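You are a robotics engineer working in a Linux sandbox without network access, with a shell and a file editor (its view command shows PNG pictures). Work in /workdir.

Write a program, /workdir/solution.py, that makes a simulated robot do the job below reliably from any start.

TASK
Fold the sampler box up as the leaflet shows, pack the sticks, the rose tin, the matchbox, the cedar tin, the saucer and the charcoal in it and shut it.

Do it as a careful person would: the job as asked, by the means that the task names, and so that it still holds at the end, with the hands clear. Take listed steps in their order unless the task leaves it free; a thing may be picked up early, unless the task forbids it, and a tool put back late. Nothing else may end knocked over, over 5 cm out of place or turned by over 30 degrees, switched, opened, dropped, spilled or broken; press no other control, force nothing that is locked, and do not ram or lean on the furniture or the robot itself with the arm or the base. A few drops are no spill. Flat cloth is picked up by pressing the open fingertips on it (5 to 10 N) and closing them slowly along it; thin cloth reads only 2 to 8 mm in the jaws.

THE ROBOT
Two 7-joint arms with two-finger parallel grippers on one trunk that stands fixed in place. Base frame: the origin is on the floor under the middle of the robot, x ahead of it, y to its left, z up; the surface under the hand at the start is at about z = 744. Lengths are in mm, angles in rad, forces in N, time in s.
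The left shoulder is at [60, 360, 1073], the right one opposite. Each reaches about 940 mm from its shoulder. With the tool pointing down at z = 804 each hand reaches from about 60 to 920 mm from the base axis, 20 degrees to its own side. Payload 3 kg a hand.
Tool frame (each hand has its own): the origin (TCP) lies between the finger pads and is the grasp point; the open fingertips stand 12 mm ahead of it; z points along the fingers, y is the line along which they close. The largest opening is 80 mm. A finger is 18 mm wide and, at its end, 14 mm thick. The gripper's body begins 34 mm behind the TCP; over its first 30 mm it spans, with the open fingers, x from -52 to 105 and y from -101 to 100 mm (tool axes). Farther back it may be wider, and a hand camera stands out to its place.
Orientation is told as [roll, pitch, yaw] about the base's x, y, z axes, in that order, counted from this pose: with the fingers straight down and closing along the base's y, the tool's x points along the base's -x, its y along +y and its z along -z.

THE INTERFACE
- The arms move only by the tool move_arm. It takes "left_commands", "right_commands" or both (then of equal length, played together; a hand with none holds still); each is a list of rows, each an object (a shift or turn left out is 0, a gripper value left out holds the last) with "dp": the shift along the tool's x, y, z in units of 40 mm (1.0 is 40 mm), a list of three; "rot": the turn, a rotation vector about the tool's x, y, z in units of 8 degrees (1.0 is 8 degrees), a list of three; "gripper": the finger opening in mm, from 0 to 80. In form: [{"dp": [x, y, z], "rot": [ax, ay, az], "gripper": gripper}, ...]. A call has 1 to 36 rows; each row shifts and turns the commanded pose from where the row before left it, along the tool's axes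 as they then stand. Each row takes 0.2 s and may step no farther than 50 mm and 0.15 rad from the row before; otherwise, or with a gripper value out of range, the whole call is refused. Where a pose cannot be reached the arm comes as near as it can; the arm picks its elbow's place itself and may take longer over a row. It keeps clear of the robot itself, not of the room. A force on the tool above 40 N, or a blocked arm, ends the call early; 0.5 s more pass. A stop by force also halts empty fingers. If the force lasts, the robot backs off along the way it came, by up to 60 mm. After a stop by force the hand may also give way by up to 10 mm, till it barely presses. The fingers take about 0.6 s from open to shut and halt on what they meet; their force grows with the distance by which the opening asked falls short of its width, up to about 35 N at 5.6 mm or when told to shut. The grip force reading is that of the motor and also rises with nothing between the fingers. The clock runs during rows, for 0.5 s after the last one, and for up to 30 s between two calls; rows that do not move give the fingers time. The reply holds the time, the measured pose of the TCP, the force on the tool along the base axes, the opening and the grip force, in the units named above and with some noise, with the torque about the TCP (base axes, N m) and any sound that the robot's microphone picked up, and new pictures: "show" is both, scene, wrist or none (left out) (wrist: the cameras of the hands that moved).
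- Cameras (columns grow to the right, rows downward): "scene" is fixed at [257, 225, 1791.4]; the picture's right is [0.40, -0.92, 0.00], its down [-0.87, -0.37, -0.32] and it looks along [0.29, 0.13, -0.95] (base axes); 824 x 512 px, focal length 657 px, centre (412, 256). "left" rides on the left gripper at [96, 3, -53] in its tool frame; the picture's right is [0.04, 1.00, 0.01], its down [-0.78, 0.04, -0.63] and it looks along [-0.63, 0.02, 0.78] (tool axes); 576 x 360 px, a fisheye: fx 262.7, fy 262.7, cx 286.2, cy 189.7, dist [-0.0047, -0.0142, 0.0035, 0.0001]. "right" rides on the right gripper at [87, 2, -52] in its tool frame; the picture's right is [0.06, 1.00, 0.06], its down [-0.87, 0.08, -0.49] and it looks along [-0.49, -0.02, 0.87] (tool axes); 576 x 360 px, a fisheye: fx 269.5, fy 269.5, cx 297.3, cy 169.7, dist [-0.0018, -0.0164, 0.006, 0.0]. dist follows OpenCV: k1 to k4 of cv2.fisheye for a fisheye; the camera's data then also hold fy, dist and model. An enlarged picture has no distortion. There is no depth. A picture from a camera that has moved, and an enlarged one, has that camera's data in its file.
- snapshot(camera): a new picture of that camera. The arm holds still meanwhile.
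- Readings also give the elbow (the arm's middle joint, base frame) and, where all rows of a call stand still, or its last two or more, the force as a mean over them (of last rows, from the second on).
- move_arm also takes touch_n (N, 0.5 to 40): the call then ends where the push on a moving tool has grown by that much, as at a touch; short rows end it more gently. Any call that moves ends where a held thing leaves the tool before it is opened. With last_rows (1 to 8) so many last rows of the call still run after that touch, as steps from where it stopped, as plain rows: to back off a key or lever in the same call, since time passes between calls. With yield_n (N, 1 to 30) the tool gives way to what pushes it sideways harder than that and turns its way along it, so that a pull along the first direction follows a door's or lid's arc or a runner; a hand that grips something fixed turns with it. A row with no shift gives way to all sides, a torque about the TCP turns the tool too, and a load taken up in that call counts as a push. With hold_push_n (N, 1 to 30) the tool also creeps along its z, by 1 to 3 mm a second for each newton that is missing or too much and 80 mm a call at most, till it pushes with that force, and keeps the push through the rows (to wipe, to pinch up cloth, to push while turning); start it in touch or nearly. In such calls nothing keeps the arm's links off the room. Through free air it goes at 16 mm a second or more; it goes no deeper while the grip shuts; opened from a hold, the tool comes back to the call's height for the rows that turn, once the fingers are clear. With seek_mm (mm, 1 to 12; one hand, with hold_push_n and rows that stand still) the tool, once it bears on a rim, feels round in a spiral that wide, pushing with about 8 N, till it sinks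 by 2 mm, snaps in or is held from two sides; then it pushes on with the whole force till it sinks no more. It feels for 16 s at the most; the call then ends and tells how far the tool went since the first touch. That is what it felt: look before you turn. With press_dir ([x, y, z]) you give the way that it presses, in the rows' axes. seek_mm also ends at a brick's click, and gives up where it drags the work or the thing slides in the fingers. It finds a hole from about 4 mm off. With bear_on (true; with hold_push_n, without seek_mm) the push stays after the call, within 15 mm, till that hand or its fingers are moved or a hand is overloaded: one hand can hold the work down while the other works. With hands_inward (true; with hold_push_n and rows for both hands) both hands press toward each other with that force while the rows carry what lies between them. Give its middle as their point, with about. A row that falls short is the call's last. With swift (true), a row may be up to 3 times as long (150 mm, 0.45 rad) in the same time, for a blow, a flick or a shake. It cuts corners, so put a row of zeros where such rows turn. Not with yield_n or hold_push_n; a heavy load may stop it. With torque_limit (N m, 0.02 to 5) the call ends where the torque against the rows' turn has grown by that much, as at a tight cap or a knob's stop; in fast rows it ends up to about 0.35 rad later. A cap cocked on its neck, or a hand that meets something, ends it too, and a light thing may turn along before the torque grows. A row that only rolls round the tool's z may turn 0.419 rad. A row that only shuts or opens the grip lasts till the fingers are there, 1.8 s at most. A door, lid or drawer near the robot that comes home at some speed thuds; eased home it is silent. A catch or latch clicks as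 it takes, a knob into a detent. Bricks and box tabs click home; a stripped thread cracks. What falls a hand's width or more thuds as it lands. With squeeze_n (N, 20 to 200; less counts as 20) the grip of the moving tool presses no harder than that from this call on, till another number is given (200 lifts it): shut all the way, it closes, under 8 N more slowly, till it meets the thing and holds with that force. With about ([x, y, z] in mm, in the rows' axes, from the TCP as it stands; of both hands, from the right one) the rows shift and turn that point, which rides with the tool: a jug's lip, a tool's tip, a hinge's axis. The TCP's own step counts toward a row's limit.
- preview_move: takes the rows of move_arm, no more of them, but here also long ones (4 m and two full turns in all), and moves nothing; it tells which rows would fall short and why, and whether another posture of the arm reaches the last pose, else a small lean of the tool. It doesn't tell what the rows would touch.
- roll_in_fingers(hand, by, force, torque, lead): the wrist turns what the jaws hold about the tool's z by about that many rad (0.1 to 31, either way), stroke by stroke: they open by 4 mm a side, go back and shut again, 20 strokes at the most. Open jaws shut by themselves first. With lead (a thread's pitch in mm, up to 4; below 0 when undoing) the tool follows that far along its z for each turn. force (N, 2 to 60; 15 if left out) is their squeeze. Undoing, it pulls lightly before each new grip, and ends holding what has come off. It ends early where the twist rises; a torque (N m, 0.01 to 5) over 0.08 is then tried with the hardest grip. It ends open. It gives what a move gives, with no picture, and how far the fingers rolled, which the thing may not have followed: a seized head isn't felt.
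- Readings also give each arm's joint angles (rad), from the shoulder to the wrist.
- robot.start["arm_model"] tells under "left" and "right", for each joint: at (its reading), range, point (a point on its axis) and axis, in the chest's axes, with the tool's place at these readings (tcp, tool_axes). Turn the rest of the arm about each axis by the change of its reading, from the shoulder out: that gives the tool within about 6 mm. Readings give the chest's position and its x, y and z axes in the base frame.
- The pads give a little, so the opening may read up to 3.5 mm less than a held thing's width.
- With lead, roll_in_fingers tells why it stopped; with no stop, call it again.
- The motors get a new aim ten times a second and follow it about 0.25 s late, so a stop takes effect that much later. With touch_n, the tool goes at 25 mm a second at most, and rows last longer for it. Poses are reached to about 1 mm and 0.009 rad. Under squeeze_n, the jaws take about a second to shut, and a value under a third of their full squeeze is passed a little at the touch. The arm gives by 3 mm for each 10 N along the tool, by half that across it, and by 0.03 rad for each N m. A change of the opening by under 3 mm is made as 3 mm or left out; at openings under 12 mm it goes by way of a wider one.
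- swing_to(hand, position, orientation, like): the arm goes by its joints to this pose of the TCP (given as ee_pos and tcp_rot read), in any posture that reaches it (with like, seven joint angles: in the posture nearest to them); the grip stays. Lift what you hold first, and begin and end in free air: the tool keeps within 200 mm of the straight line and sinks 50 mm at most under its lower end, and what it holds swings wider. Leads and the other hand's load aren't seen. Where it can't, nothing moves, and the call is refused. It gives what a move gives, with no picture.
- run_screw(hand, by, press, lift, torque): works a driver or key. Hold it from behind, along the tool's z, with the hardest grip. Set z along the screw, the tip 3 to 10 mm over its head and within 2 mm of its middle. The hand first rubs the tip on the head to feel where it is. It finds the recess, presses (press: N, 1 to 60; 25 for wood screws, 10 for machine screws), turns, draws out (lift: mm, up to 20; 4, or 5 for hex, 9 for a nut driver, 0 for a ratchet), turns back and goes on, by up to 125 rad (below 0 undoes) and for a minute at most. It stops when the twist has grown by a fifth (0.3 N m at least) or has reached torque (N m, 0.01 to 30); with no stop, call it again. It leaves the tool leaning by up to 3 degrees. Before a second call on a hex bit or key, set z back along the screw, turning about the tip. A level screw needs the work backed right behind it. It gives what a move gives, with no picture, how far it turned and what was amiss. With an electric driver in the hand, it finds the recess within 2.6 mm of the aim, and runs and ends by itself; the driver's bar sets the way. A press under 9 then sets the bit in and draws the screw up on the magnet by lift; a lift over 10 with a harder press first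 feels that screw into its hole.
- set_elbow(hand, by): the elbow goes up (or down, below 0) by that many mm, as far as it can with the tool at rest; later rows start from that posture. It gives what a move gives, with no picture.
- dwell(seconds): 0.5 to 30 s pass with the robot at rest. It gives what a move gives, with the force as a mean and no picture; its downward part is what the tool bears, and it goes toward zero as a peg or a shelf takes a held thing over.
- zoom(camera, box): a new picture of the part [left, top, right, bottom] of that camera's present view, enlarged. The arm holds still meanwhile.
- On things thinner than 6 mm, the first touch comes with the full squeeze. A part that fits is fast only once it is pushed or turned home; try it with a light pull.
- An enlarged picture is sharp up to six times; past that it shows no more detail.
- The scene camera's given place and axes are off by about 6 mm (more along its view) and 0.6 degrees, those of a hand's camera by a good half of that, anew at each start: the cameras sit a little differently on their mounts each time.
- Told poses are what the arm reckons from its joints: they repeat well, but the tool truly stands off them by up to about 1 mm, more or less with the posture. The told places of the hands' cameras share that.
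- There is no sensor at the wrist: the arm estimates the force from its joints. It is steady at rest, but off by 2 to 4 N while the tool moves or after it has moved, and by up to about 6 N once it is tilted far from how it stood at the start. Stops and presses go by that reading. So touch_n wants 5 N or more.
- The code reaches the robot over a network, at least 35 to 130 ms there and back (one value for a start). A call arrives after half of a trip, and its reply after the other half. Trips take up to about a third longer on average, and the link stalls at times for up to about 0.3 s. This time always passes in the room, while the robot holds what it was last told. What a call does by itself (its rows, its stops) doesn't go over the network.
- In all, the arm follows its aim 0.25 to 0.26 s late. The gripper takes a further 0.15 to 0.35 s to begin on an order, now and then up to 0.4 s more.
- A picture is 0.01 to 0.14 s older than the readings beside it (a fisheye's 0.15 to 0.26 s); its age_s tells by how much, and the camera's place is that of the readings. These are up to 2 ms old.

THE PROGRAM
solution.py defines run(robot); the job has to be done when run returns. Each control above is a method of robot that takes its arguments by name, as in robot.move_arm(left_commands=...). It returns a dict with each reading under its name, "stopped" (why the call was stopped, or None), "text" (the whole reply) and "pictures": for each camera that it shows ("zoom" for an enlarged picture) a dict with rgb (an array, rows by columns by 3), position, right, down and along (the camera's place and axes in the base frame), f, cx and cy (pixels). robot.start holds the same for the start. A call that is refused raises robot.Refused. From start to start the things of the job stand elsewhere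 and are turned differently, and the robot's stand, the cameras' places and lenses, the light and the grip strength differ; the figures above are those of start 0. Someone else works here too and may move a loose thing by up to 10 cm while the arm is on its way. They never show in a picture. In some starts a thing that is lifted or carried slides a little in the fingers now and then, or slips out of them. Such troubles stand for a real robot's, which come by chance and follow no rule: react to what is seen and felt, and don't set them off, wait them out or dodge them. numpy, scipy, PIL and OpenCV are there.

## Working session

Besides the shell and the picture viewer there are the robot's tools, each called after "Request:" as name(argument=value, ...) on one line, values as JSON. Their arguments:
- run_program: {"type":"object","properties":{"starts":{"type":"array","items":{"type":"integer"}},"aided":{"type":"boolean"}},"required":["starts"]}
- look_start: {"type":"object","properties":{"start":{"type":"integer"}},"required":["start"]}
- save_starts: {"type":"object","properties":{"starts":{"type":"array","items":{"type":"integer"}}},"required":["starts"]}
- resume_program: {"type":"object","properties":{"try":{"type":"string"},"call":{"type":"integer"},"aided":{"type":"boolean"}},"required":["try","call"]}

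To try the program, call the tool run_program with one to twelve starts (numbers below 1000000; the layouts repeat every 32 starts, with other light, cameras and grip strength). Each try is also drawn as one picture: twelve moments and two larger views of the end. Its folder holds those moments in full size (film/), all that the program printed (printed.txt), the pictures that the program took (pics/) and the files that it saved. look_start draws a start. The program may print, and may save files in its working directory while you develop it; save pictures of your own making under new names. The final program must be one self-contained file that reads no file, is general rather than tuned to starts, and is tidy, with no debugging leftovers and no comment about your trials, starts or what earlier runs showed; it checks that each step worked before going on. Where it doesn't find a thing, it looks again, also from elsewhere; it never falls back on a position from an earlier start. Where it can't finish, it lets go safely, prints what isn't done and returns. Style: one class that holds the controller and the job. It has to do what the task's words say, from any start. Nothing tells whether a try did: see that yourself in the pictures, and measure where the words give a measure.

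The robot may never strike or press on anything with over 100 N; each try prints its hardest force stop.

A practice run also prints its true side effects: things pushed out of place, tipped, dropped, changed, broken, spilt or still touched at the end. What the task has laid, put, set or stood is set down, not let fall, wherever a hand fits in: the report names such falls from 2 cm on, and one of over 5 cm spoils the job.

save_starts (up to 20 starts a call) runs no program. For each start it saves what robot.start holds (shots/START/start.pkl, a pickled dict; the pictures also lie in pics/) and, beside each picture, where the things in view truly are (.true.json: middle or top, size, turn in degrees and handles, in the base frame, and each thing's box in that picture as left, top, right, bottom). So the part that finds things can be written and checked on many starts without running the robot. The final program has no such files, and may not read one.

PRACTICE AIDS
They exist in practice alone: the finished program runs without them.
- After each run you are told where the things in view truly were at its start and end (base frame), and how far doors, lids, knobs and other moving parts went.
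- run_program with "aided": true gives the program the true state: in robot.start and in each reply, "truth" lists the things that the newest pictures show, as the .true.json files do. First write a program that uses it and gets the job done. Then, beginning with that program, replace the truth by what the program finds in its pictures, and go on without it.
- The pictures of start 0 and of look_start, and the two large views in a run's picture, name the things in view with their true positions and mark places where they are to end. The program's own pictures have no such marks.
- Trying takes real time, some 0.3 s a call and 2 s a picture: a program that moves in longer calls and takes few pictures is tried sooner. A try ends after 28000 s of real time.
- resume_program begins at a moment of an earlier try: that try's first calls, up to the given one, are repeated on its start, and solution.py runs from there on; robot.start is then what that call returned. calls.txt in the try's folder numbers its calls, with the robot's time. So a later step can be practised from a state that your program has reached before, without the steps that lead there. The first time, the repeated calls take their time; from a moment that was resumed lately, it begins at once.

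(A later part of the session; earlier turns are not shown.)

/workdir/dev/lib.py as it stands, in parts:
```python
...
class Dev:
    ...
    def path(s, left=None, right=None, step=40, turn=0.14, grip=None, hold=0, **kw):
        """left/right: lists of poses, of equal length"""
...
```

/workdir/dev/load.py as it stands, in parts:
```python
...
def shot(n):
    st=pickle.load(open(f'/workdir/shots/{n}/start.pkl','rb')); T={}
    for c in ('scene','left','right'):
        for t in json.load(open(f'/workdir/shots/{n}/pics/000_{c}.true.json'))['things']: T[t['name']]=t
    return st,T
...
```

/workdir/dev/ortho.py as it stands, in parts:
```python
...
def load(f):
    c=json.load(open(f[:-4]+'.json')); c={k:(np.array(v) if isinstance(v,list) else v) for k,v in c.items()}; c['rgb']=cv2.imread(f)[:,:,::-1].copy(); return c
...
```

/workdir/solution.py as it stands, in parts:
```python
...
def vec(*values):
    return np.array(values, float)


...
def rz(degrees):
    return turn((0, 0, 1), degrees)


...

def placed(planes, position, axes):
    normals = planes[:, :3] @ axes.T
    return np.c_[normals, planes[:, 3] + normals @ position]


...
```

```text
truly, at the start (base frame, mm): sampler box middle [425.0, -36.0, 748.0], turned -13.0 degrees; sticks middle [446.0, -447.0, 757.0], turned 104.0 degrees; sampler box inside top [425.0, -35.0, 750.0], turned -13.0 degrees; rose tin middle [657.0, -383.0, 758.0], turned 39.0 degrees; matchbox middle [346.0, -337.0, 755.0], turned -49.0 degrees; cedar tin middle [628.0, -469.0, 758.0], turned -142.0 degrees; saucer middle [306.0, -425.0, 755.0], turned 62.0 degrees; charcoal middle [547.0, -386.0, 757.0], turned 23.0 degrees; sampler box right side middle [533.0, -61.0, 748.0], turned to 0.0 degrees (shut 90.0, open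 0.0); sampler box right front ear middle [508.0, -171.0, 748.0], turned to -0.0 degrees (shut 90.0, open 0.0); sampler box front wall middle [400.0, -145.0, 748.0], turned to -0.0 degrees (shut 90.0, open 0.0); box leaflet middle [725.0, -96.0, 880.0], turned -100.0 degrees; sampler box wall top middle [393.0, -172.0, 748.0], turned to -0.0 degrees (shut 90.0, open 0.0); sampler box right back ear middle [558.0, 47.0, 748.0], turned to 0.0 degrees (shut 90.0, open 0.0); sampler box inner wall middle [387.0, -199.0, 748.0], turned to 0.0 degrees (shut 90.0, open 0.0); sampler box back wall middle [450.0, 72.0, 748.0], turned to -0.0 degrees (shut 90.0, open 0.0)
truly, at the end (base frame, mm): sampler box middle [470.0, -108.0, 748.0], turned -9.0 degrees; sampler box inside top [470.0, -106.0, 750.0], turned -9.0 degrees; sampler box wall top middle [456.0, -190.0, 798.0], turned to 88.4 degrees (shut 90.0, open 0.0); sampler box front wall middle [456.0, -193.0, 773.0], turned to 89.4 degrees (shut 90.0, open 0.0); sampler box inner wall middle [457.0, -186.0, 774.0], turned to 90.7 degrees (shut 90.0, open 0.0); sampler box lid flap middle [458.0, -182.0, 771.0], turned to 85.0 degrees (shut 90.0, open 0.0); sampler box left front ear middle [400.0, -181.0, 773.0], turned to 89.6 degrees (shut 90.0, open 0.0); sampler box lid middle [471.0, -101.0, 794.0], turned to 94.7 degrees (shut 90.0, open 0.0); sampler box left lid wing middle [391.0, -90.0, 775.0], turned to 93.7 degrees (shut 90.0, open 0.0); sampler box left side middle [384.0, -94.0, 773.0], turned to 89.6 degrees (shut 90.0, open 0.0); sampler box right side middle [555.0, -121.0, 773.0], turned to 89.6 degrees (shut 90.0, open 0.0); yellow leaf bowl middle [565.0, 448.0, 762.0], turned -85.0 degrees;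 blue pond dish middle [629.0, 610.0, 761.0], turned -100.0 degrees; sampler box back wall middle [484.0, -21.0, 773.0], turned to 87.6 degrees (shut 90.0, open 0.0); sampler box left back ear middle [425.0, -16.0, 773.0], turned to 89.5 degrees (shut 90.0, open 0.0); pink leaf bowl middle [650.0, 435.0, 762.0], turned -135.0 degrees
truly, parts that move: sampler box right side turns from 90 (shut) to 0 (open) degrees: 0 at the start, 0 to 132.9 on the way, 89.6 at the end; sampler box right front ear turns from 90 (shut) to 0 (open) degrees: -0 at the start, -0.1 to 101.9 on the way, 89.6 at the end; sampler box front wall turns from 90 (shut) to 0 (open) degrees: -0 at the start, -0 to 91.1 on the way, 89.4 at the end; sampler box wall top turns from 90 (shut) to 0 (open) degrees: -0 at the start, -0 to 98.2 on the way, 88.4 at the end; sampler box right back ear turns from 90 (shut) to 0 (open) degrees: 0 at the start, 0 to 91.1 on the way, 89.5 at the end; sampler box inner wall turns from 90 (shut) to 0 (open) degrees: 0 at the start, 0 to 108.4 on the way, 90.7 at the end; sampler box back wall turns from 90 (shut) to 0 (open) degrees: -0 at the start, -2.7 to 90.5 on the way, 87.6 at the end; sampler box lid turns from 90 (shut) to 0 (open) degrees: 0 at the start, 0 to 94.7 on the way, 94.7 at the end

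start 592: the program ran to its end; ended at 807 s after 530 calls; force stops 0; side effects: none; picture: runs/136_start592/film.png
truly, at the start (base frame, mm): sampler box middle [550.0, 19.0, 736.0], turned 18.0 degrees; sticks middle [652.0, -241.0, 744.0], turned -9.0 degrees; sampler box inside top [549.0, 21.0, 737.0], turned 18.0 degrees; rose tin middle [763.0, -351.0, 745.0], turned -114.0 degrees; matchbox middle [916.0, -223.0, 742.0], turned -116.0 degrees; cedar tin middle [535.0, -398.0, 745.0], turned 110.0 degrees; saucer middle [754.0, -222.0, 743.0], turned -50.0 degrees; charcoal middle [675.0, -169.0, 744.0], turned 3.0 degrees; sampler box right side middle [656.0, 53.0, 736.0], turned to 0.0 degrees (shut 90.0, open 0.0); box leaflet middle [824.0, 120.0, 867.0], turned -80.0 degrees; sampler box back wall middle [516.0, 125.0, 736.0], turned to -0.0 degrees (shut 90.0, open 0.0); sampler box right back ear middle [621.0, 159.0, 736.0], turned to 0.0 degrees (shut 90.0, open 0.0); sampler box left front ear middle [478.0, -122.0, 736.0], turned to -0.0 degrees (shut 90.0, open 0.0); sampler box front wall middle [584.0, -87.0, 736.0], turned to -0.0 degrees (shut 90.0, open 0.0); sampler box right front ear middle [690.0, -54.0, 736.0], turned to -0.0 degrees (shut 90.0, open 0.0); sampler box wall top middle [592.0, -113.0, 736.0], turned to -0.0 degrees (shut 90.0, open 0.0)
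truly, at the end (base frame, mm): sampler box middle [537.0, 13.0, 736.0], turned 9.0 degrees; sampler box inside top [537.0, 15.0, 737.0], turned 9.0 degrees; sampler box left front ear middle [494.0, -79.0, 761.0], turned to 89.6 degrees (shut 90.0, open 0.0); sampler box wall top middle [550.0, -69.0, 785.0], turned to 88.1 degrees (shut 90.0, open 0.0); sampler box front wall middle [551.0, -73.0, 761.0], turned to 89.4 degrees (shut 90.0, open 0.0); sampler box inner wall middle [550.0, -66.0, 761.0], turned to 91.1 degrees (shut 90.0, open 0.0); sampler box left side middle [451.0, -1.0, 761.0], turned to 89.6 degrees (shut 90.0, open 0.0); sampler box left lid wing middle [456.0, 5.0, 762.0], turned to 93.8 degrees (shut 90.0, open 0.0); sampler box lid middle [536.0, 20.0, 782.0], turned to 94.7 degrees (shut 90.0, open 0.0); burner leaflet middle [708.0, 790.0, 867.0], turned -80.0 degrees; sampler box right side middle [622.0, 27.0, 761.0], turned to 89.6 degrees (shut 90.0, open 0.0); sampler box left back ear middle [465.0, 86.0, 761.0], turned to 89.5 degrees (shut 90.0, open 0.0)
truly, parts that move: sampler box right side turns from 90 (shut) to 0 (open) degrees: 0 at the start, 0 to 134.8 on the way, 89.6 at the end; sampler box back wall turns from 90 (shut) to 0 (open) degrees: -0 at the start, -2.5 to 90.5 on the way, 87.6 at the end; sampler box right back ear turns from 90 (shut) to 0 (open) degrees: 0 at the start, -0.8 to 90.6 on the way, 89.5 at the end; sampler box left front ear turns from 90 (shut) to 0 (open) degrees: -0 at the start, -0.2 to 108 on the way, 89.6 at the end; sampler box front wall turns from 90 (shut) to 0 (open) degrees: -0 at the start, -0.1 to 90.7 on the way, 89.4 at the end; sampler box right front ear turns from 90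 (shut) to 0 (open) degrees: -0 at the start, -0.6 to 92.4 on the way, 89.6 at the end; sampler box wall top turns from 90 (shut) to 0 (open) degrees: -0 at the start, -0 to 98.8 on the way, 88.1 at the end; sampler box left lid wing turns from 90 (shut) to 0 (open) degrees: 0 at the start, 0 to 172 on the way, 93.8 at the end
pack the sticks: the sticks is not between the fingers

start 596: the program ran to its end; ended at 915 s after 558 calls; force stops 2, the hardest at 40 N; side effects: none; picture: runs/136_start596/film.png
truly, at the start (base frame, mm): sampler box middle [561.0, 38.0, 750.0], turned 13.0 degrees; sticks middle [488.0, -334.0, 759.0], turned 45.0 degrees; sampler box inside top [560.0, 40.0, 752.0], turned 13.0 degrees; rose tin middle [698.0, -386.0, 760.0], turned 48.0 degrees; matchbox middle [612.0, -183.0, 757.0], turned -61.0 degrees; cedar tin middle [486.0, -198.0, 760.0], turned 101.0 degrees; saucer middle [694.0, -277.0, 757.0], turned -126.0 degrees; charcoal middle [592.0, -389.0, 759.0], turned -135.0 degrees; sampler box left side middle [453.0, 12.0, 750.0], turned to 0.0 degrees (shut 90.0, open 0.0); sampler box left back ear middle [427.0, 120.0, 750.0], turned to 0.0 degrees (shut 90.0, open 0.0); sampler box back wall middle [535.0, 146.0, 750.0], turned to -0.0 degrees (shut 90.0, open 0.0); sampler box left front ear middle [479.0, -97.0, 750.0], turned to -0.0 degrees (shut 90.0, open 0.0); sampler box left lid wing middle [411.0, 229.0, 750.0], turned to 0.0 degrees (shut 90.0, open 0.0); sampler box front wall middle [587.0, -70.0, 750.0], turned to -0.0 degrees (shut 90.0, open 0.0); sampler box lid middle [510.0, 249.0, 750.0], turned to 0.0 degrees (shut 90.0, open 0.0); sampler box right side middle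 [669.0, 64.0, 750.0], turned to 0.0 degrees (shut 90.0, open 0.0)
truly, at the end (base frame, mm): green leaf bowl middle [446.0, 580.0, 764.0], turned -107.0 degrees; yellow leaf bowl middle [539.0, 585.0, 764.0], turned -72.0 degrees; sampler box wall top middle [519.0, -68.0, 800.0], turned to 87.7 degrees (shut 90.0, open 0.0); sampler box left front ear middle [461.0, -70.0, 775.0], turned to 89.6 degrees (shut 90.0, open 0.0); sampler box front wall middle [519.0, -71.0, 775.0], turned to 89.4 degrees (shut 90.0, open 0.0); sampler box inner wall middle [518.0, -64.0, 776.0], turned to 91.5 degrees (shut 90.0, open 0.0); pink leaf bowl middle [624.0, 590.0, 764.0], turned -122.0 degrees; sampler box left side middle [429.0, 13.0, 775.0], turned to 89.6 degrees (shut 90.0, open 0.0); sampler box left lid wing middle [435.0, 17.0, 777.0], turned to 94.0 degrees (shut 90.0, open 0.0); sampler box lid middle [516.0, 22.0, 796.0], turned to 94.7 degrees (shut 90.0, open 0.0); sampler box right side middle [602.0, 18.0, 775.0], turned to 89.6 degrees (shut 90.0, open 0.0); sampler box left back ear middle [454.0, 97.0, 775.0], turned to 89.6 degrees (shut 90.0, open 0.0)
truly, parts that move: sampler box left side turns from 90 (shut) to 0 (open) degrees: 0 at the start, 0 to 134.2 on the way, 89.6 at the end; sampler box left back ear turns from 90 (shut) to 0 (open) degrees: 0 at the start, -0.2 to 90.8 on the way, 89.6 at the end; sampler box back wall turns from 90 (shut) to 0 (open) degrees: -0 at the start, -2.4 to 90.5 on the way, 87.6 at the end; sampler box left front ear turns from 90 (shut) to 0 (open) degrees: -0 at the start, -0.2 to 107.7 on the way, 89.6 at the end; sampler box left lid wing turns from 90 (shut) to 0 (open) degrees: 0 at the start, 0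 to 172 on the way, 94 at the end; sampler box front wall turns from 90 (shut) to 0 (open) degrees: -0 at the start, -0.1 to 91.2 on the way, 89.4 at the end; sampler box lid turns from 90 (shut) to 0 (open) degrees: 0 at the start, 0 to 94.7 on the way, 94.7 at the end; sampler box right side turns from 90 (shut) to 0 (open) degrees: 0 at the start, 0 to 134.4 on the way, 89.6 at the end
raise the near side: stopped in row 8 (left hand): the force on the tool passed its limit at 40 N (the readings are from after the stop); the commanded pose is now the measured one
pack the matchbox: stopped in row 1 (right hand): the force on the tool passed its limit at 40 N (the readings are from after the stop); the commanded pose is now the measured one
pack the cedar tin: the cedar tin is not between the fingers

start 598: the program ran to its end; ended at 853 s after 544 calls; force stops 0; side effects: none; picture: runs/136_start598/film.png
truly, at the start (base frame, mm): sampler box middle [486.0, 349.0, 745.0], turned 44.0 degrees; sticks middle [644.0, 44.0, 753.0], turned 113.0 degrees; sampler box inside top [485.0, 350.0, 746.0], turned 44.0 degrees; rose tin middle [891.0, 226.0, 754.0], turned 49.0 degrees; matchbox middle [795.0, 66.0, 751.0], turned -48.0 degrees; cedar tin middle [567.0, -2.0, 754.0], turned -19.0 degrees; saucer middle [777.0, 210.0, 751.0], turned 104.0 degrees; charcoal middle [686.0, 164.0, 753.0], turned 143.0 degrees; sampler box right back ear middle [489.0, 506.0, 745.0], turned to 0.0 degrees (shut 90.0, open 0.0); sampler box right side middle [566.0, 426.0, 745.0], turned to 0.0 degrees (shut 90.0, open 0.0); sampler box back wall middle [408.0, 429.0, 745.0], turned to -0.0 degrees (shut 90.0, open 0.0); box leaflet middle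 [712.0, 518.0, 876.0], turned -58.0 degrees; sampler box right lid wing middle [405.0, 578.0, 745.0], turned to 0.0 degrees (shut 90.0, open 0.0); sampler box lid middle [335.0, 505.0, 745.0], turned to 0.0 degrees (shut 90.0, open 0.0); sampler box right front ear middle [644.0, 345.0, 745.0], turned to -0.0 degrees (shut 90.0, open 0.0); sampler box front wall middle [563.0, 269.0, 745.0], turned to -0.0 degrees (shut 90.0, open 0.0)
truly, at the end (base frame, mm): box leaflet middle [712.0, 518.0, 876.0], turned -58.0 degrees; sampler box back wall middle [545.0, 316.0, 769.0], turned to 87.6 degrees (shut 90.0, open 0.0); sampler box left back ear middle [496.0, 282.0, 769.0], turned to 89.6 degrees (shut 90.0, open 0.0); yellow leaf bowl middle [231.0, 817.0, 758.0], turned -43.0 degrees; pink leaf bowl middle [303.0, 863.0, 758.0], turned -93.0 degrees; green leaf bowl middle [152.0, 768.0, 758.0], turned -78.0 degrees; sampler box lid middle [586.0, 247.0, 790.0], turned to 94.7 degrees (shut 90.0, open 0.0); sampler box left lid wing middle [518.0, 203.0, 771.0], turned to 93.2 degrees (shut 90.0, open 0.0); sampler box left front ear middle [584.0, 140.0, 769.0], turned to 89.6 degrees (shut 90.0, open 0.0); sampler box left side middle [516.0, 197.0, 769.0], turned to 89.6 degrees (shut 90.0, open 0.0); sampler box right side middle [664.0, 286.0, 769.0], turned to 89.6 degrees (shut 90.0, open 0.0)
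truly, parts that move: sampler box right back ear turns from 90 (shut) to 0 (open) degrees: 0 at the start, -0.2 to 90.8 on the way, 89.6 at the end; sampler box right side turns from 90 (shut) to 0 (open) degrees: 0 at the start, 0 to 134.4 on the way, 89.6 at the end; sampler box back wall turns from 90 (shut) to 0 (open) degrees: -0 at the start, -2.5 to 90.5 on the way, 87.6 at the end; sampler box right lid wing turns from 90 (shut) to 0 (open) degrees: 0 at the start, 0 to 172 on the way, 93.2 at the end; sampler box lid turns from 90 (shut) to 0 (open) degrees: 0 at the start, -1.3 to 94.7 on the way, 94.7 at the end; sampler box right front ear turns from 90 (shut) to 0 (open) degrees: -0 at the start, -0.2 to 90.7 on the way, 89.6 at the end; sampler box front wall turns from 90 (shut) to 0 (open) degrees: -0 at the start, -0 to 90.6 on the way, 89.4 at the end; sampler box left back ear turns from 90 (shut) to 0 (open) degrees: 0 at the start, -0.1 to 91.4 on the way, 89.6 at the end
pack the rose tin: something slipped out of the fingers

start 600: the program ran to its end; ended at 753 s after 480 calls; force stops 0; side effects: none; picture: runs/136_start600/film.png
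truly, at the start (base frame, mm): sampler box middle [533.0, 57.0, 742.0], turned 30.0 degrees; sticks middle [519.0, -271.0, 750.0], turned 28.0 degrees; sampler box inside top [532.0, 58.0, 743.0], turned 30.0 degrees; rose tin middle [482.0, -356.0, 751.0], turned -56.0 degrees; matchbox middle [565.0, -185.0, 748.0], turned -151.0 degrees; cedar tin middle [731.0, -276.0, 751.0], turned 18.0 degrees; saucer middle [487.0, -199.0, 749.0], turned -17.0 degrees; charcoal middle [686.0, -193.0, 750.0], turned -47.0 degrees; sampler box left side middle [436.0, 1.0, 742.0], turned to 0.0 degrees (shut 90.0, open 0.0); sampler box back wall middle [477.0, 153.0, 742.0], turned to -0.0 degrees (shut 90.0, open 0.0); sampler box left back ear middle [381.0, 98.0, 742.0], turned to 0.0 degrees (shut 90.0, open 0.0); sampler box front wall middle [588.0, -40.0, 742.0], turned to -0.0 degrees (shut 90.0, open 0.0); sampler box left front ear middle [492.0, -96.0, 742.0], turned to -0.0 degrees (shut 90.0, open 0.0); sampler box wall top middle [602.0, -64.0, 742.0], turned to -0.0 degrees (shut 90.0, open 0.0); sampler box right side middle [629.0, 112.0, 742.0], turned to 0.0 degrees (shut 90.0, open 0.0); sampler box inner wall middle [616.0, -88.0, 742.0], turned to -0.0 degrees (shut 90.0, open 0.0)
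truly, at the end (base frame, mm): sampler box inside top [558.0, 14.0, 743.0], turned 4.0 degrees; green leaf bowl middle [390.0, 539.0, 755.0], turned -165.0 degrees; yellow leaf bowl middle [481.0, 557.0, 755.0], turned -98.0 degrees; pink leaf bowl middle [563.0, 596.0, 755.0], turned -81.0 degrees; sampler box left front ear middle [507.0, -74.0, 767.0], turned to 89.6 degrees (shut 90.0, open 0.0); sampler box wall top middle [564.0, -71.0, 791.0], turned to 87.3 degrees (shut 90.0, open 0.0); sampler box front wall middle [564.0, -74.0, 766.0], turned to 89.4 degrees (shut 90.0, open 0.0); sampler box inner wall middle [564.0, -67.0, 767.0], turned to 91.9 degrees (shut 90.0, open 0.0); sampler box lid flap middle [564.0, -62.0, 764.0], turned to 85.0 degrees (shut 90.0, open 0.0); blue pond dish middle [535.0, 749.0, 755.0], turned -85.0 degrees; sampler box left side middle [472.0, 7.0, 766.0], turned to 89.6 degrees (shut 90.0, open 0.0); sampler box left lid wing middle [477.0, 12.0, 768.0], turned to 93.3 degrees (shut 90.0, open 0.0); sampler box lid middle [558.0, 20.0, 787.0], turned to 94.7 degrees (shut 90.0, open 0.0); sampler box right side middle [645.0, 19.0, 766.0], turned to 89.6 degrees (shut 90.0, open 0.0); burner leaflet middle [745.0, 766.0, 873.0], turned -85.0 degrees; sampler box left back ear middle [494.0, 92.0, 766.0], turned to 89.6 degrees (shut 90.0, open 0.0)
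truly, parts that move: sampler box left side turns from 90 (shut) to 0 (open) degrees: 0 at the start, 0 to 132.8 on the way, 89.6 at the end; sampler box back wall turns from 90 (shut) to 0 (open) degrees: -0 at the start, -2.4 to 90.5 on the way, 87.6 at the end; sampler box left back ear turns from 90 (shut) to 0 (open) degrees: 0 at the start, 0 to 91.5 on the way, 89.6 at the end; sampler box front wall turns from 90 (shut) to 0 (open) degrees: -0 at the start, -0 to 90.7 on the way, 89.4 at the end; sampler box left front ear turns from 90 (shut) to 0 (open) degrees: -0 at the start, -0 to 108.4 on the way, 89.6 at the end; sampler box wall top turns from 90 (shut) to 0 (open) degrees: -0 at the start, -0.1 to 98.9 on the way, 87.3 at the end; sampler box right side turns from 90 (shut) to 0 (open) degrees: 0 at the start, 0 to 135.2 on the way, 89.6 at the end; sampler box inner wall turns from 90 (shut) to 0 (open) degrees: -0 at the start, -0 to 108.4 on the way, 91.9 at the end

start 601: the program ran to its end; ended at 751 s after 460 calls; force stops 0; side effects: none; picture: runs/136_start601/film.png
truly, at the start (base frame, mm): sampler box middle [427.0, 85.0, 744.0], turned -4.0 degrees; sticks middle [395.0, -396.0, 753.0], turned -52.0 degrees; sampler box inside top [427.0, 87.0, 746.0], turned -4.0 degrees; rose tin middle [507.0, -231.0, 754.0], turned -131.0 degrees; matchbox middle [369.0, -198.0, 751.0], turned 54.0 degrees; cedar tin middle [593.0, -339.0, 754.0], turned 13.0 degrees; saucer middle [656.0, -237.0, 751.0], turned -167.0 degrees; charcoal middle [506.0, -361.0, 753.0], turned 125.0 degrees; sampler box front wall middle [418.0, -26.0, 744.0], turned to -0.0 degrees (shut 90.0, open 0.0); sampler box wall top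 middle [416.0, -54.0, 744.0], turned to -0.0 degrees (shut 90.0, open 0.0); sampler box left side middle [316.0, 93.0, 744.0], turned to 0.0 degrees (shut 90.0, open 0.0); sampler box left front ear middle [307.0, -19.0, 744.0], turned to -0.0 degrees (shut 90.0, open 0.0); sampler box inner wall middle [414.0, -81.0, 744.0], turned to 0.0 degrees (shut 90.0, open 0.0); sampler box right side middle [538.0, 77.0, 744.0], turned to 0.0 degrees (shut 90.0, open 0.0); sampler box right front ear middle [529.0, -35.0, 744.0], turned to -0.0 degrees (shut 90.0, open 0.0); sampler box back wall middle [435.0, 196.0, 744.0], turned to -0.0 degrees (shut 90.0, open 0.0)
truly, at the end (base frame, mm): sampler box inside top [488.0, 1.0, 746.0], turned 1.0 degrees; pink leaf bowl middle [513.0, 513.0, 758.0], turned -166.0 degrees; sampler box wall top middle [490.0, -85.0, 794.0], turned to 88.1 degrees (shut 90.0, open 0.0); sampler box left front ear middle [433.0, -86.0, 769.0], turned to 89.6 degrees (shut 90.0, open 0.0); sampler box front wall middle [490.0, -88.0, 769.0], turned to 89.4 degrees (shut 90.0, open 0.0); sampler box inner wall middle [490.0, -81.0, 770.0], turned to 91.1 degrees (shut 90.0, open 0.0); sampler box lid middle [488.0, 6.0, 790.0], turned to 94.7 degrees (shut 90.0, open 0.0); sampler box left side middle [402.0, -3.0, 769.0], turned to 89.6 degrees (shut 90.0, open 0.0); sampler box left lid wing middle [408.0, 2.0, 771.0], turned to 93.8 degrees (shut 90.0, open 0.0); burner leaflet middle [687.0, 741.0, 876.0], turned -88.0 degrees; sampler box right side middle [575.0, 1.0, 769.0], turned to 89.6 degrees (shut 90.0, open 0.0); sampler box left back ear middle [428.0, 81.0, 769.0], turned to 89.5 degrees (shut 90.0, open 0.0); sampler box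 back wall middle [487.0, 86.0, 769.0], turned to 87.6 degrees (shut 90.0, open 0.0)
truly, parts that move: sampler box front wall turns from 90 (shut) to 0 (open) degrees: -0 at the start, -0 to 91.3 on the way, 89.4 at the end; sampler box wall top turns from 90 (shut) to 0 (open) degrees: -0 at the start, -0 to 98.7 on the way, 88.1 at the end; sampler box left side turns from 90 (shut) to 0 (open) degrees: 0 at the start, 0 to 133.1 on the way, 89.6 at the end; sampler box left front ear turns from 90 (shut) to 0 (open) degrees: -0 at the start, -0 to 108.2 on the way, 89.6 at the end; sampler box inner wall turns from 90 (shut) to 0 (open) degrees: 0 at the start, 0 to 109.3 on the way, 91.1 at the end; sampler box right side turns from 90 (shut) to 0 (open) degrees: 0 at the start, 0 to 134.6 on the way, 89.6 at the end; sampler box right front ear turns from 90 (shut) to 0 (open) degrees: -0 at the start, -0.3 to 107.8 on the way, 89.6 at the end; sampler box back wall turns from 90 (shut) to 0 (open) degrees: -0 at the start, -2.3 to 90.5 on the way, 87.6 at the end
```

```bash
cd /workdir; ls runs/136_start587/film; ls runs/136_start587/pics | tail -24 | tr '\n' ' '; python3 - <<'E'
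import cv2,glob,os,numpy as np
S=[587,595,579,581,583,584,586,592,596,598,600,601]; A=[];B=[]
for s in S:
    d='runs/136_start%d/'%s
    n=sorted(int(os.path.basename(f).split('_')[0]) for f in glob.glob(d+'pics/*_right.png')+glob.glob(d+'pics/*_right.jpg'))
    k=[b for a,b in zip(n,n[1:]) if b==a+1][-1]
    im=cv2.resize(cv2.imread([f for f in glob.glob(d+'pics/%03d_right.*'%k) if not f.endswith('json')][0]),(480,300)); cv2.putText(im,str(s),(4,24),0,.8,(0,255,255),2); A.append(im)
t=lambda L,c:np.vstack([np.hstack(L[i:i+c]) for i in range(0,len(L),c)])
cv2.imwrite('out/packed.png',t(A,4))
E
```

```text
00_0s.png
01_32s.png
02_61s.png
03_95s.png
04_140s.png
05_198s.png
06_252s.png
07_345s.png
08_477s.png
09_622s.png
10_693s.png
11_772s.png
521_right.json 521_right.png 523_right.json 523_right.png 531_right.json 531_right.png 532_right.json 532_right.png 538_left.json 538_left.png 539_right.json 539_right.png 548_left.json 548_left.png 549_right.json 549_right.png 554_left.json 554_left.png 555_right.json 555_right.png 562_left.json 562_left.png 563_right.json 563_right.png 
```

View /workdir/out/packed.png

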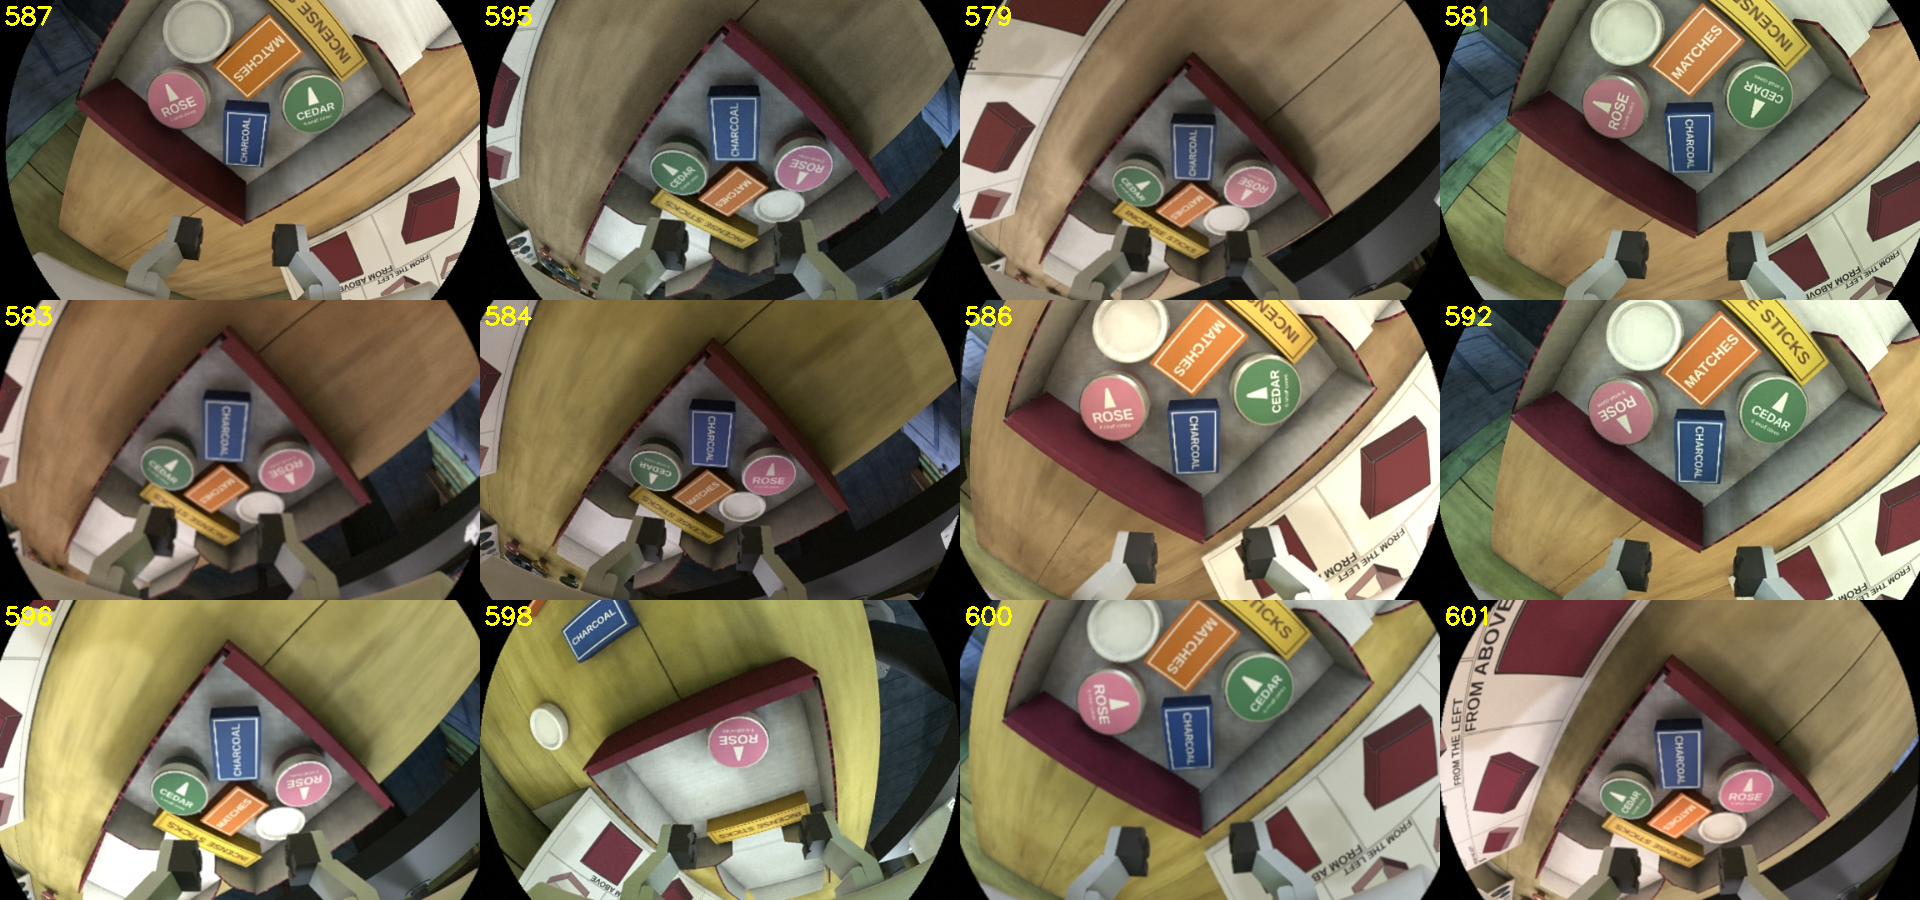

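```bash
cd /workdir && python3 - <<'E'
import cv2,glob,os,numpy as np
S=[587,595,579,581,583,584,586,592,596,598,600,601]; A=[]
def lab(im,s):
    im=cv2.resize(im,(400,260)); cv2.putText(im,str(s),(4,24),0,.8,(0,255,255),2); return im
for s in S:
    A.append(lab(cv2.imread(sorted(glob.glob('runs/136_start%d/pics/*_right.png'%s))[-1]),s))
d='runs/136_start598/'
n=sorted(int(os.path.basename(f).split('_')[0]) for f in glob.glob(d+'pics/*_left.png'))
k=[b for a,b in zip(n,n[1:]) if b==a+1][-1]
A.append(lab(cv2.imread(d+'pics/%03d_left.png'%k),'598 packed'))
for s in (583,598): A.append(lab(cv2.imread(sorted(glob.glob('runs/136_start%d/film/*'%s))[-1]),'%d end'%s))
t=lambda L,c:np.vstack([np.hstack(L[i:i+c]) for i in range(0,len(L),c)])
cv2.imwrite('out/ends.png',t(A,5))
E
cmp solution.py /tmp/solution_136.py && cmp solution.py runs/136_start601/solution.py && echo same; grep -nE "^(import|from|class) " solution.py; grep -n "print(" solution.py; grep -nE "#" solution.py | grep -iE "start|run |trial|try|tried|test|debug"
```

```text
same
7:import math
8:from contextlib import suppress
9:from functools import partial
10:from itertools import islice, product
12:import cv2
13:import numpy as np
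14:from scipy.optimize import minimize
15:from scipy.spatial.transform import Rotation
917:class Setback(Exception):
921:class Shortfall(Setback):
925:class BoxJob:
2234:        print(f'{name}: {setback}')
2259:                print('Not done: ' + ', '.join(steps) + '.')
29:# Geometry
946:        self.tried = []                         # the places and yaws of grasps that came to nothing
```

View /workdir/out/ends.png

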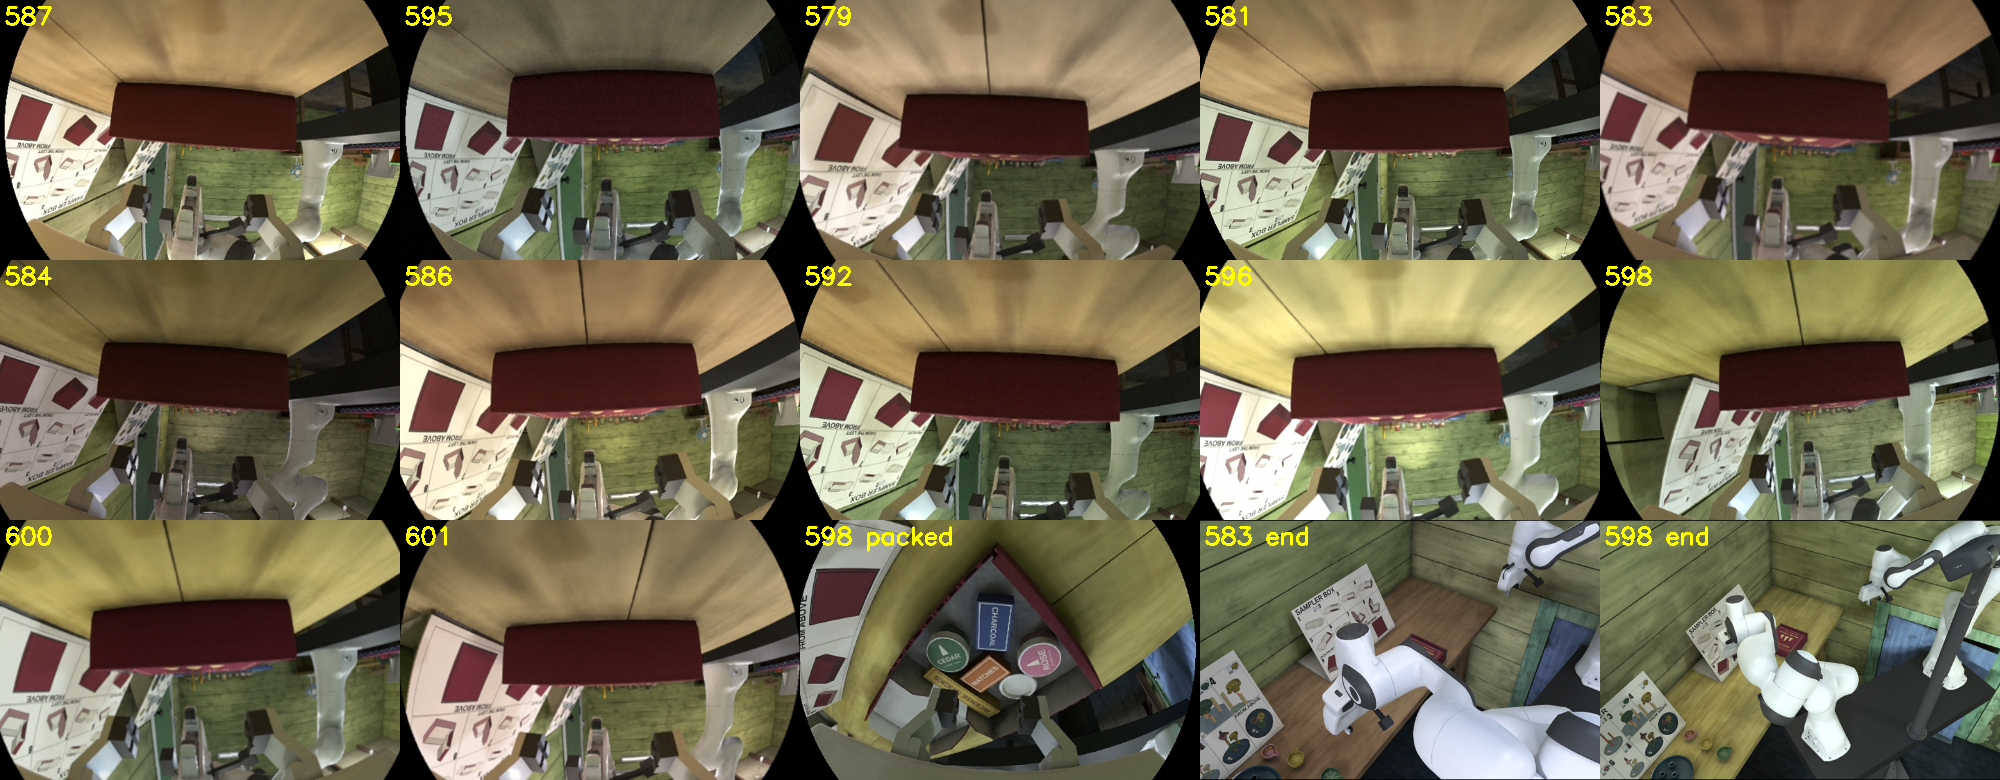

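```bash
cd /workdir; dev/py <<'E'
from load import *
import glob,json,cv2
A=[]
for s in [587,595,579,581,583,584,586,592,596,598,600,601]:
    st,T=shot(s%32); L=T['box leaflet']; c=vec(*L['centre']); R=rz(L['yaw']+90)
    up=R@vec(.545,0,.838); right=R@vec(0,-1,0)
    u,v=np.meshgrid(np.linspace(-225,225,480),np.linspace(165,-165,350)); P=c+u[...,None]*right+v[...,None]*up
    best=None
    for f in sorted(glob.glob('/workdir/runs/136_start%d/pics/*_scene.json'%s))[:1]:
        J=json.load(open(f)); d=P-vec(*J['position']); z=d@vec(*J['along'])
        x=J['cx']+J['f']*(d@vec(*J['right']))/z; y=J['cy']+J['f']*(d@vec(*J['down']))/z
        best=cv2.remap(cv2.imread(f[:-4]+'png'),x.astype('f4'),y.astype('f4'),cv2.INTER_CUBIC)
    cv2.putText(best,str(s),(4,340),0,.8,(0,0,255),2); A.append(best)
cv2.imwrite('/workdir/out/leaf.png',np.vstack([np.hstack(A[i:i+4]) for i in range(0,12,4)]))
E
```

```text
Traceback (most recent call last):
  File "<stdin>", line 5, in <module>
KeyError: 'box leaflet'
```

View /workdir/out/leaf.png

```text
The path /workdir/out/leaf.png does not exist. Please provide a valid path.
```

```bash
cd /workdir && dev/py <<'E'
from load import *
import glob,json,cv2
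A=[]
for n in range(32):
    st,T=shot(n)
    if 'box leaflet' not in T: continue
    L=T['box leaflet']; c=vec(*L['centre']); R=rz(L['yaw']+90)
    up=R@vec(.545,0,.838); right=R@vec(0,-1,0)
    u,v=np.meshgrid(np.linspace(-225,225,480),np.linspace(165,-165,350)); P=c+u[...,None]*right+v[...,None]*up
    J=st['pictures']['scene']; d=P-vec(*J['position']); z=d@vec(*J['along'])
    x=J['cx']+J['f']*(d@vec(*J['right']))/z; y=J['cy']+J['f']*(d@vec(*J['down']))/z
    im=cv2.remap(np.ascontiguousarray(J['rgb'][...,::-1]),x.astype('f4'),y.astype('f4'),cv2.INTER_CUBIC)
    cov=(im.max(2)>0).mean(); cv2.putText(im,str(n),(4,340),0,.8,(0,0,255),2); A.append((cov,n,im))
A=[a[2] for a in sorted(A,key=lambda a:-a[0])[:12]]; print(len(A)); A+=[0*A[0]]*(-len(A)%4)
cv2.imwrite('/workdir/out/leaf.png',np.vstack([np.hstack(A[i:i+4]) for i in range(0,len(A),4)]))
E
```

```text
12
```

View /workdir/out/leaf.png

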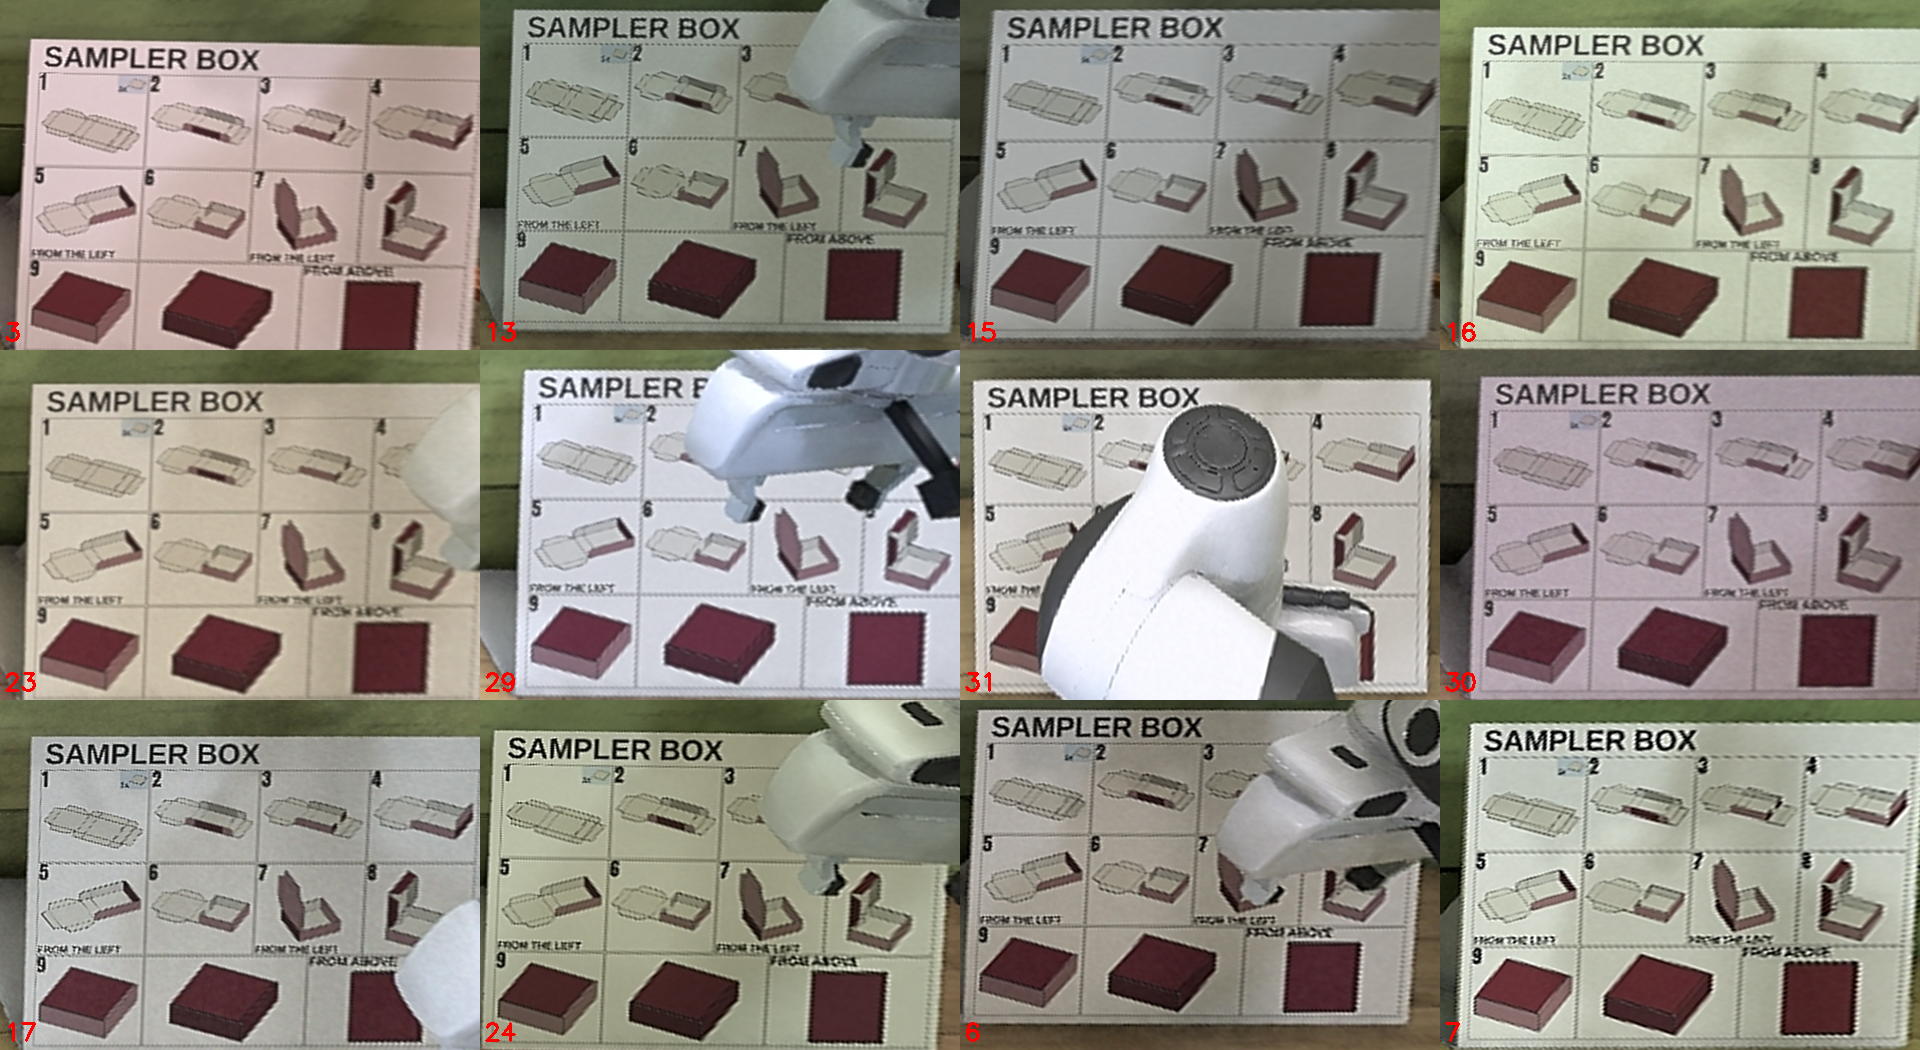

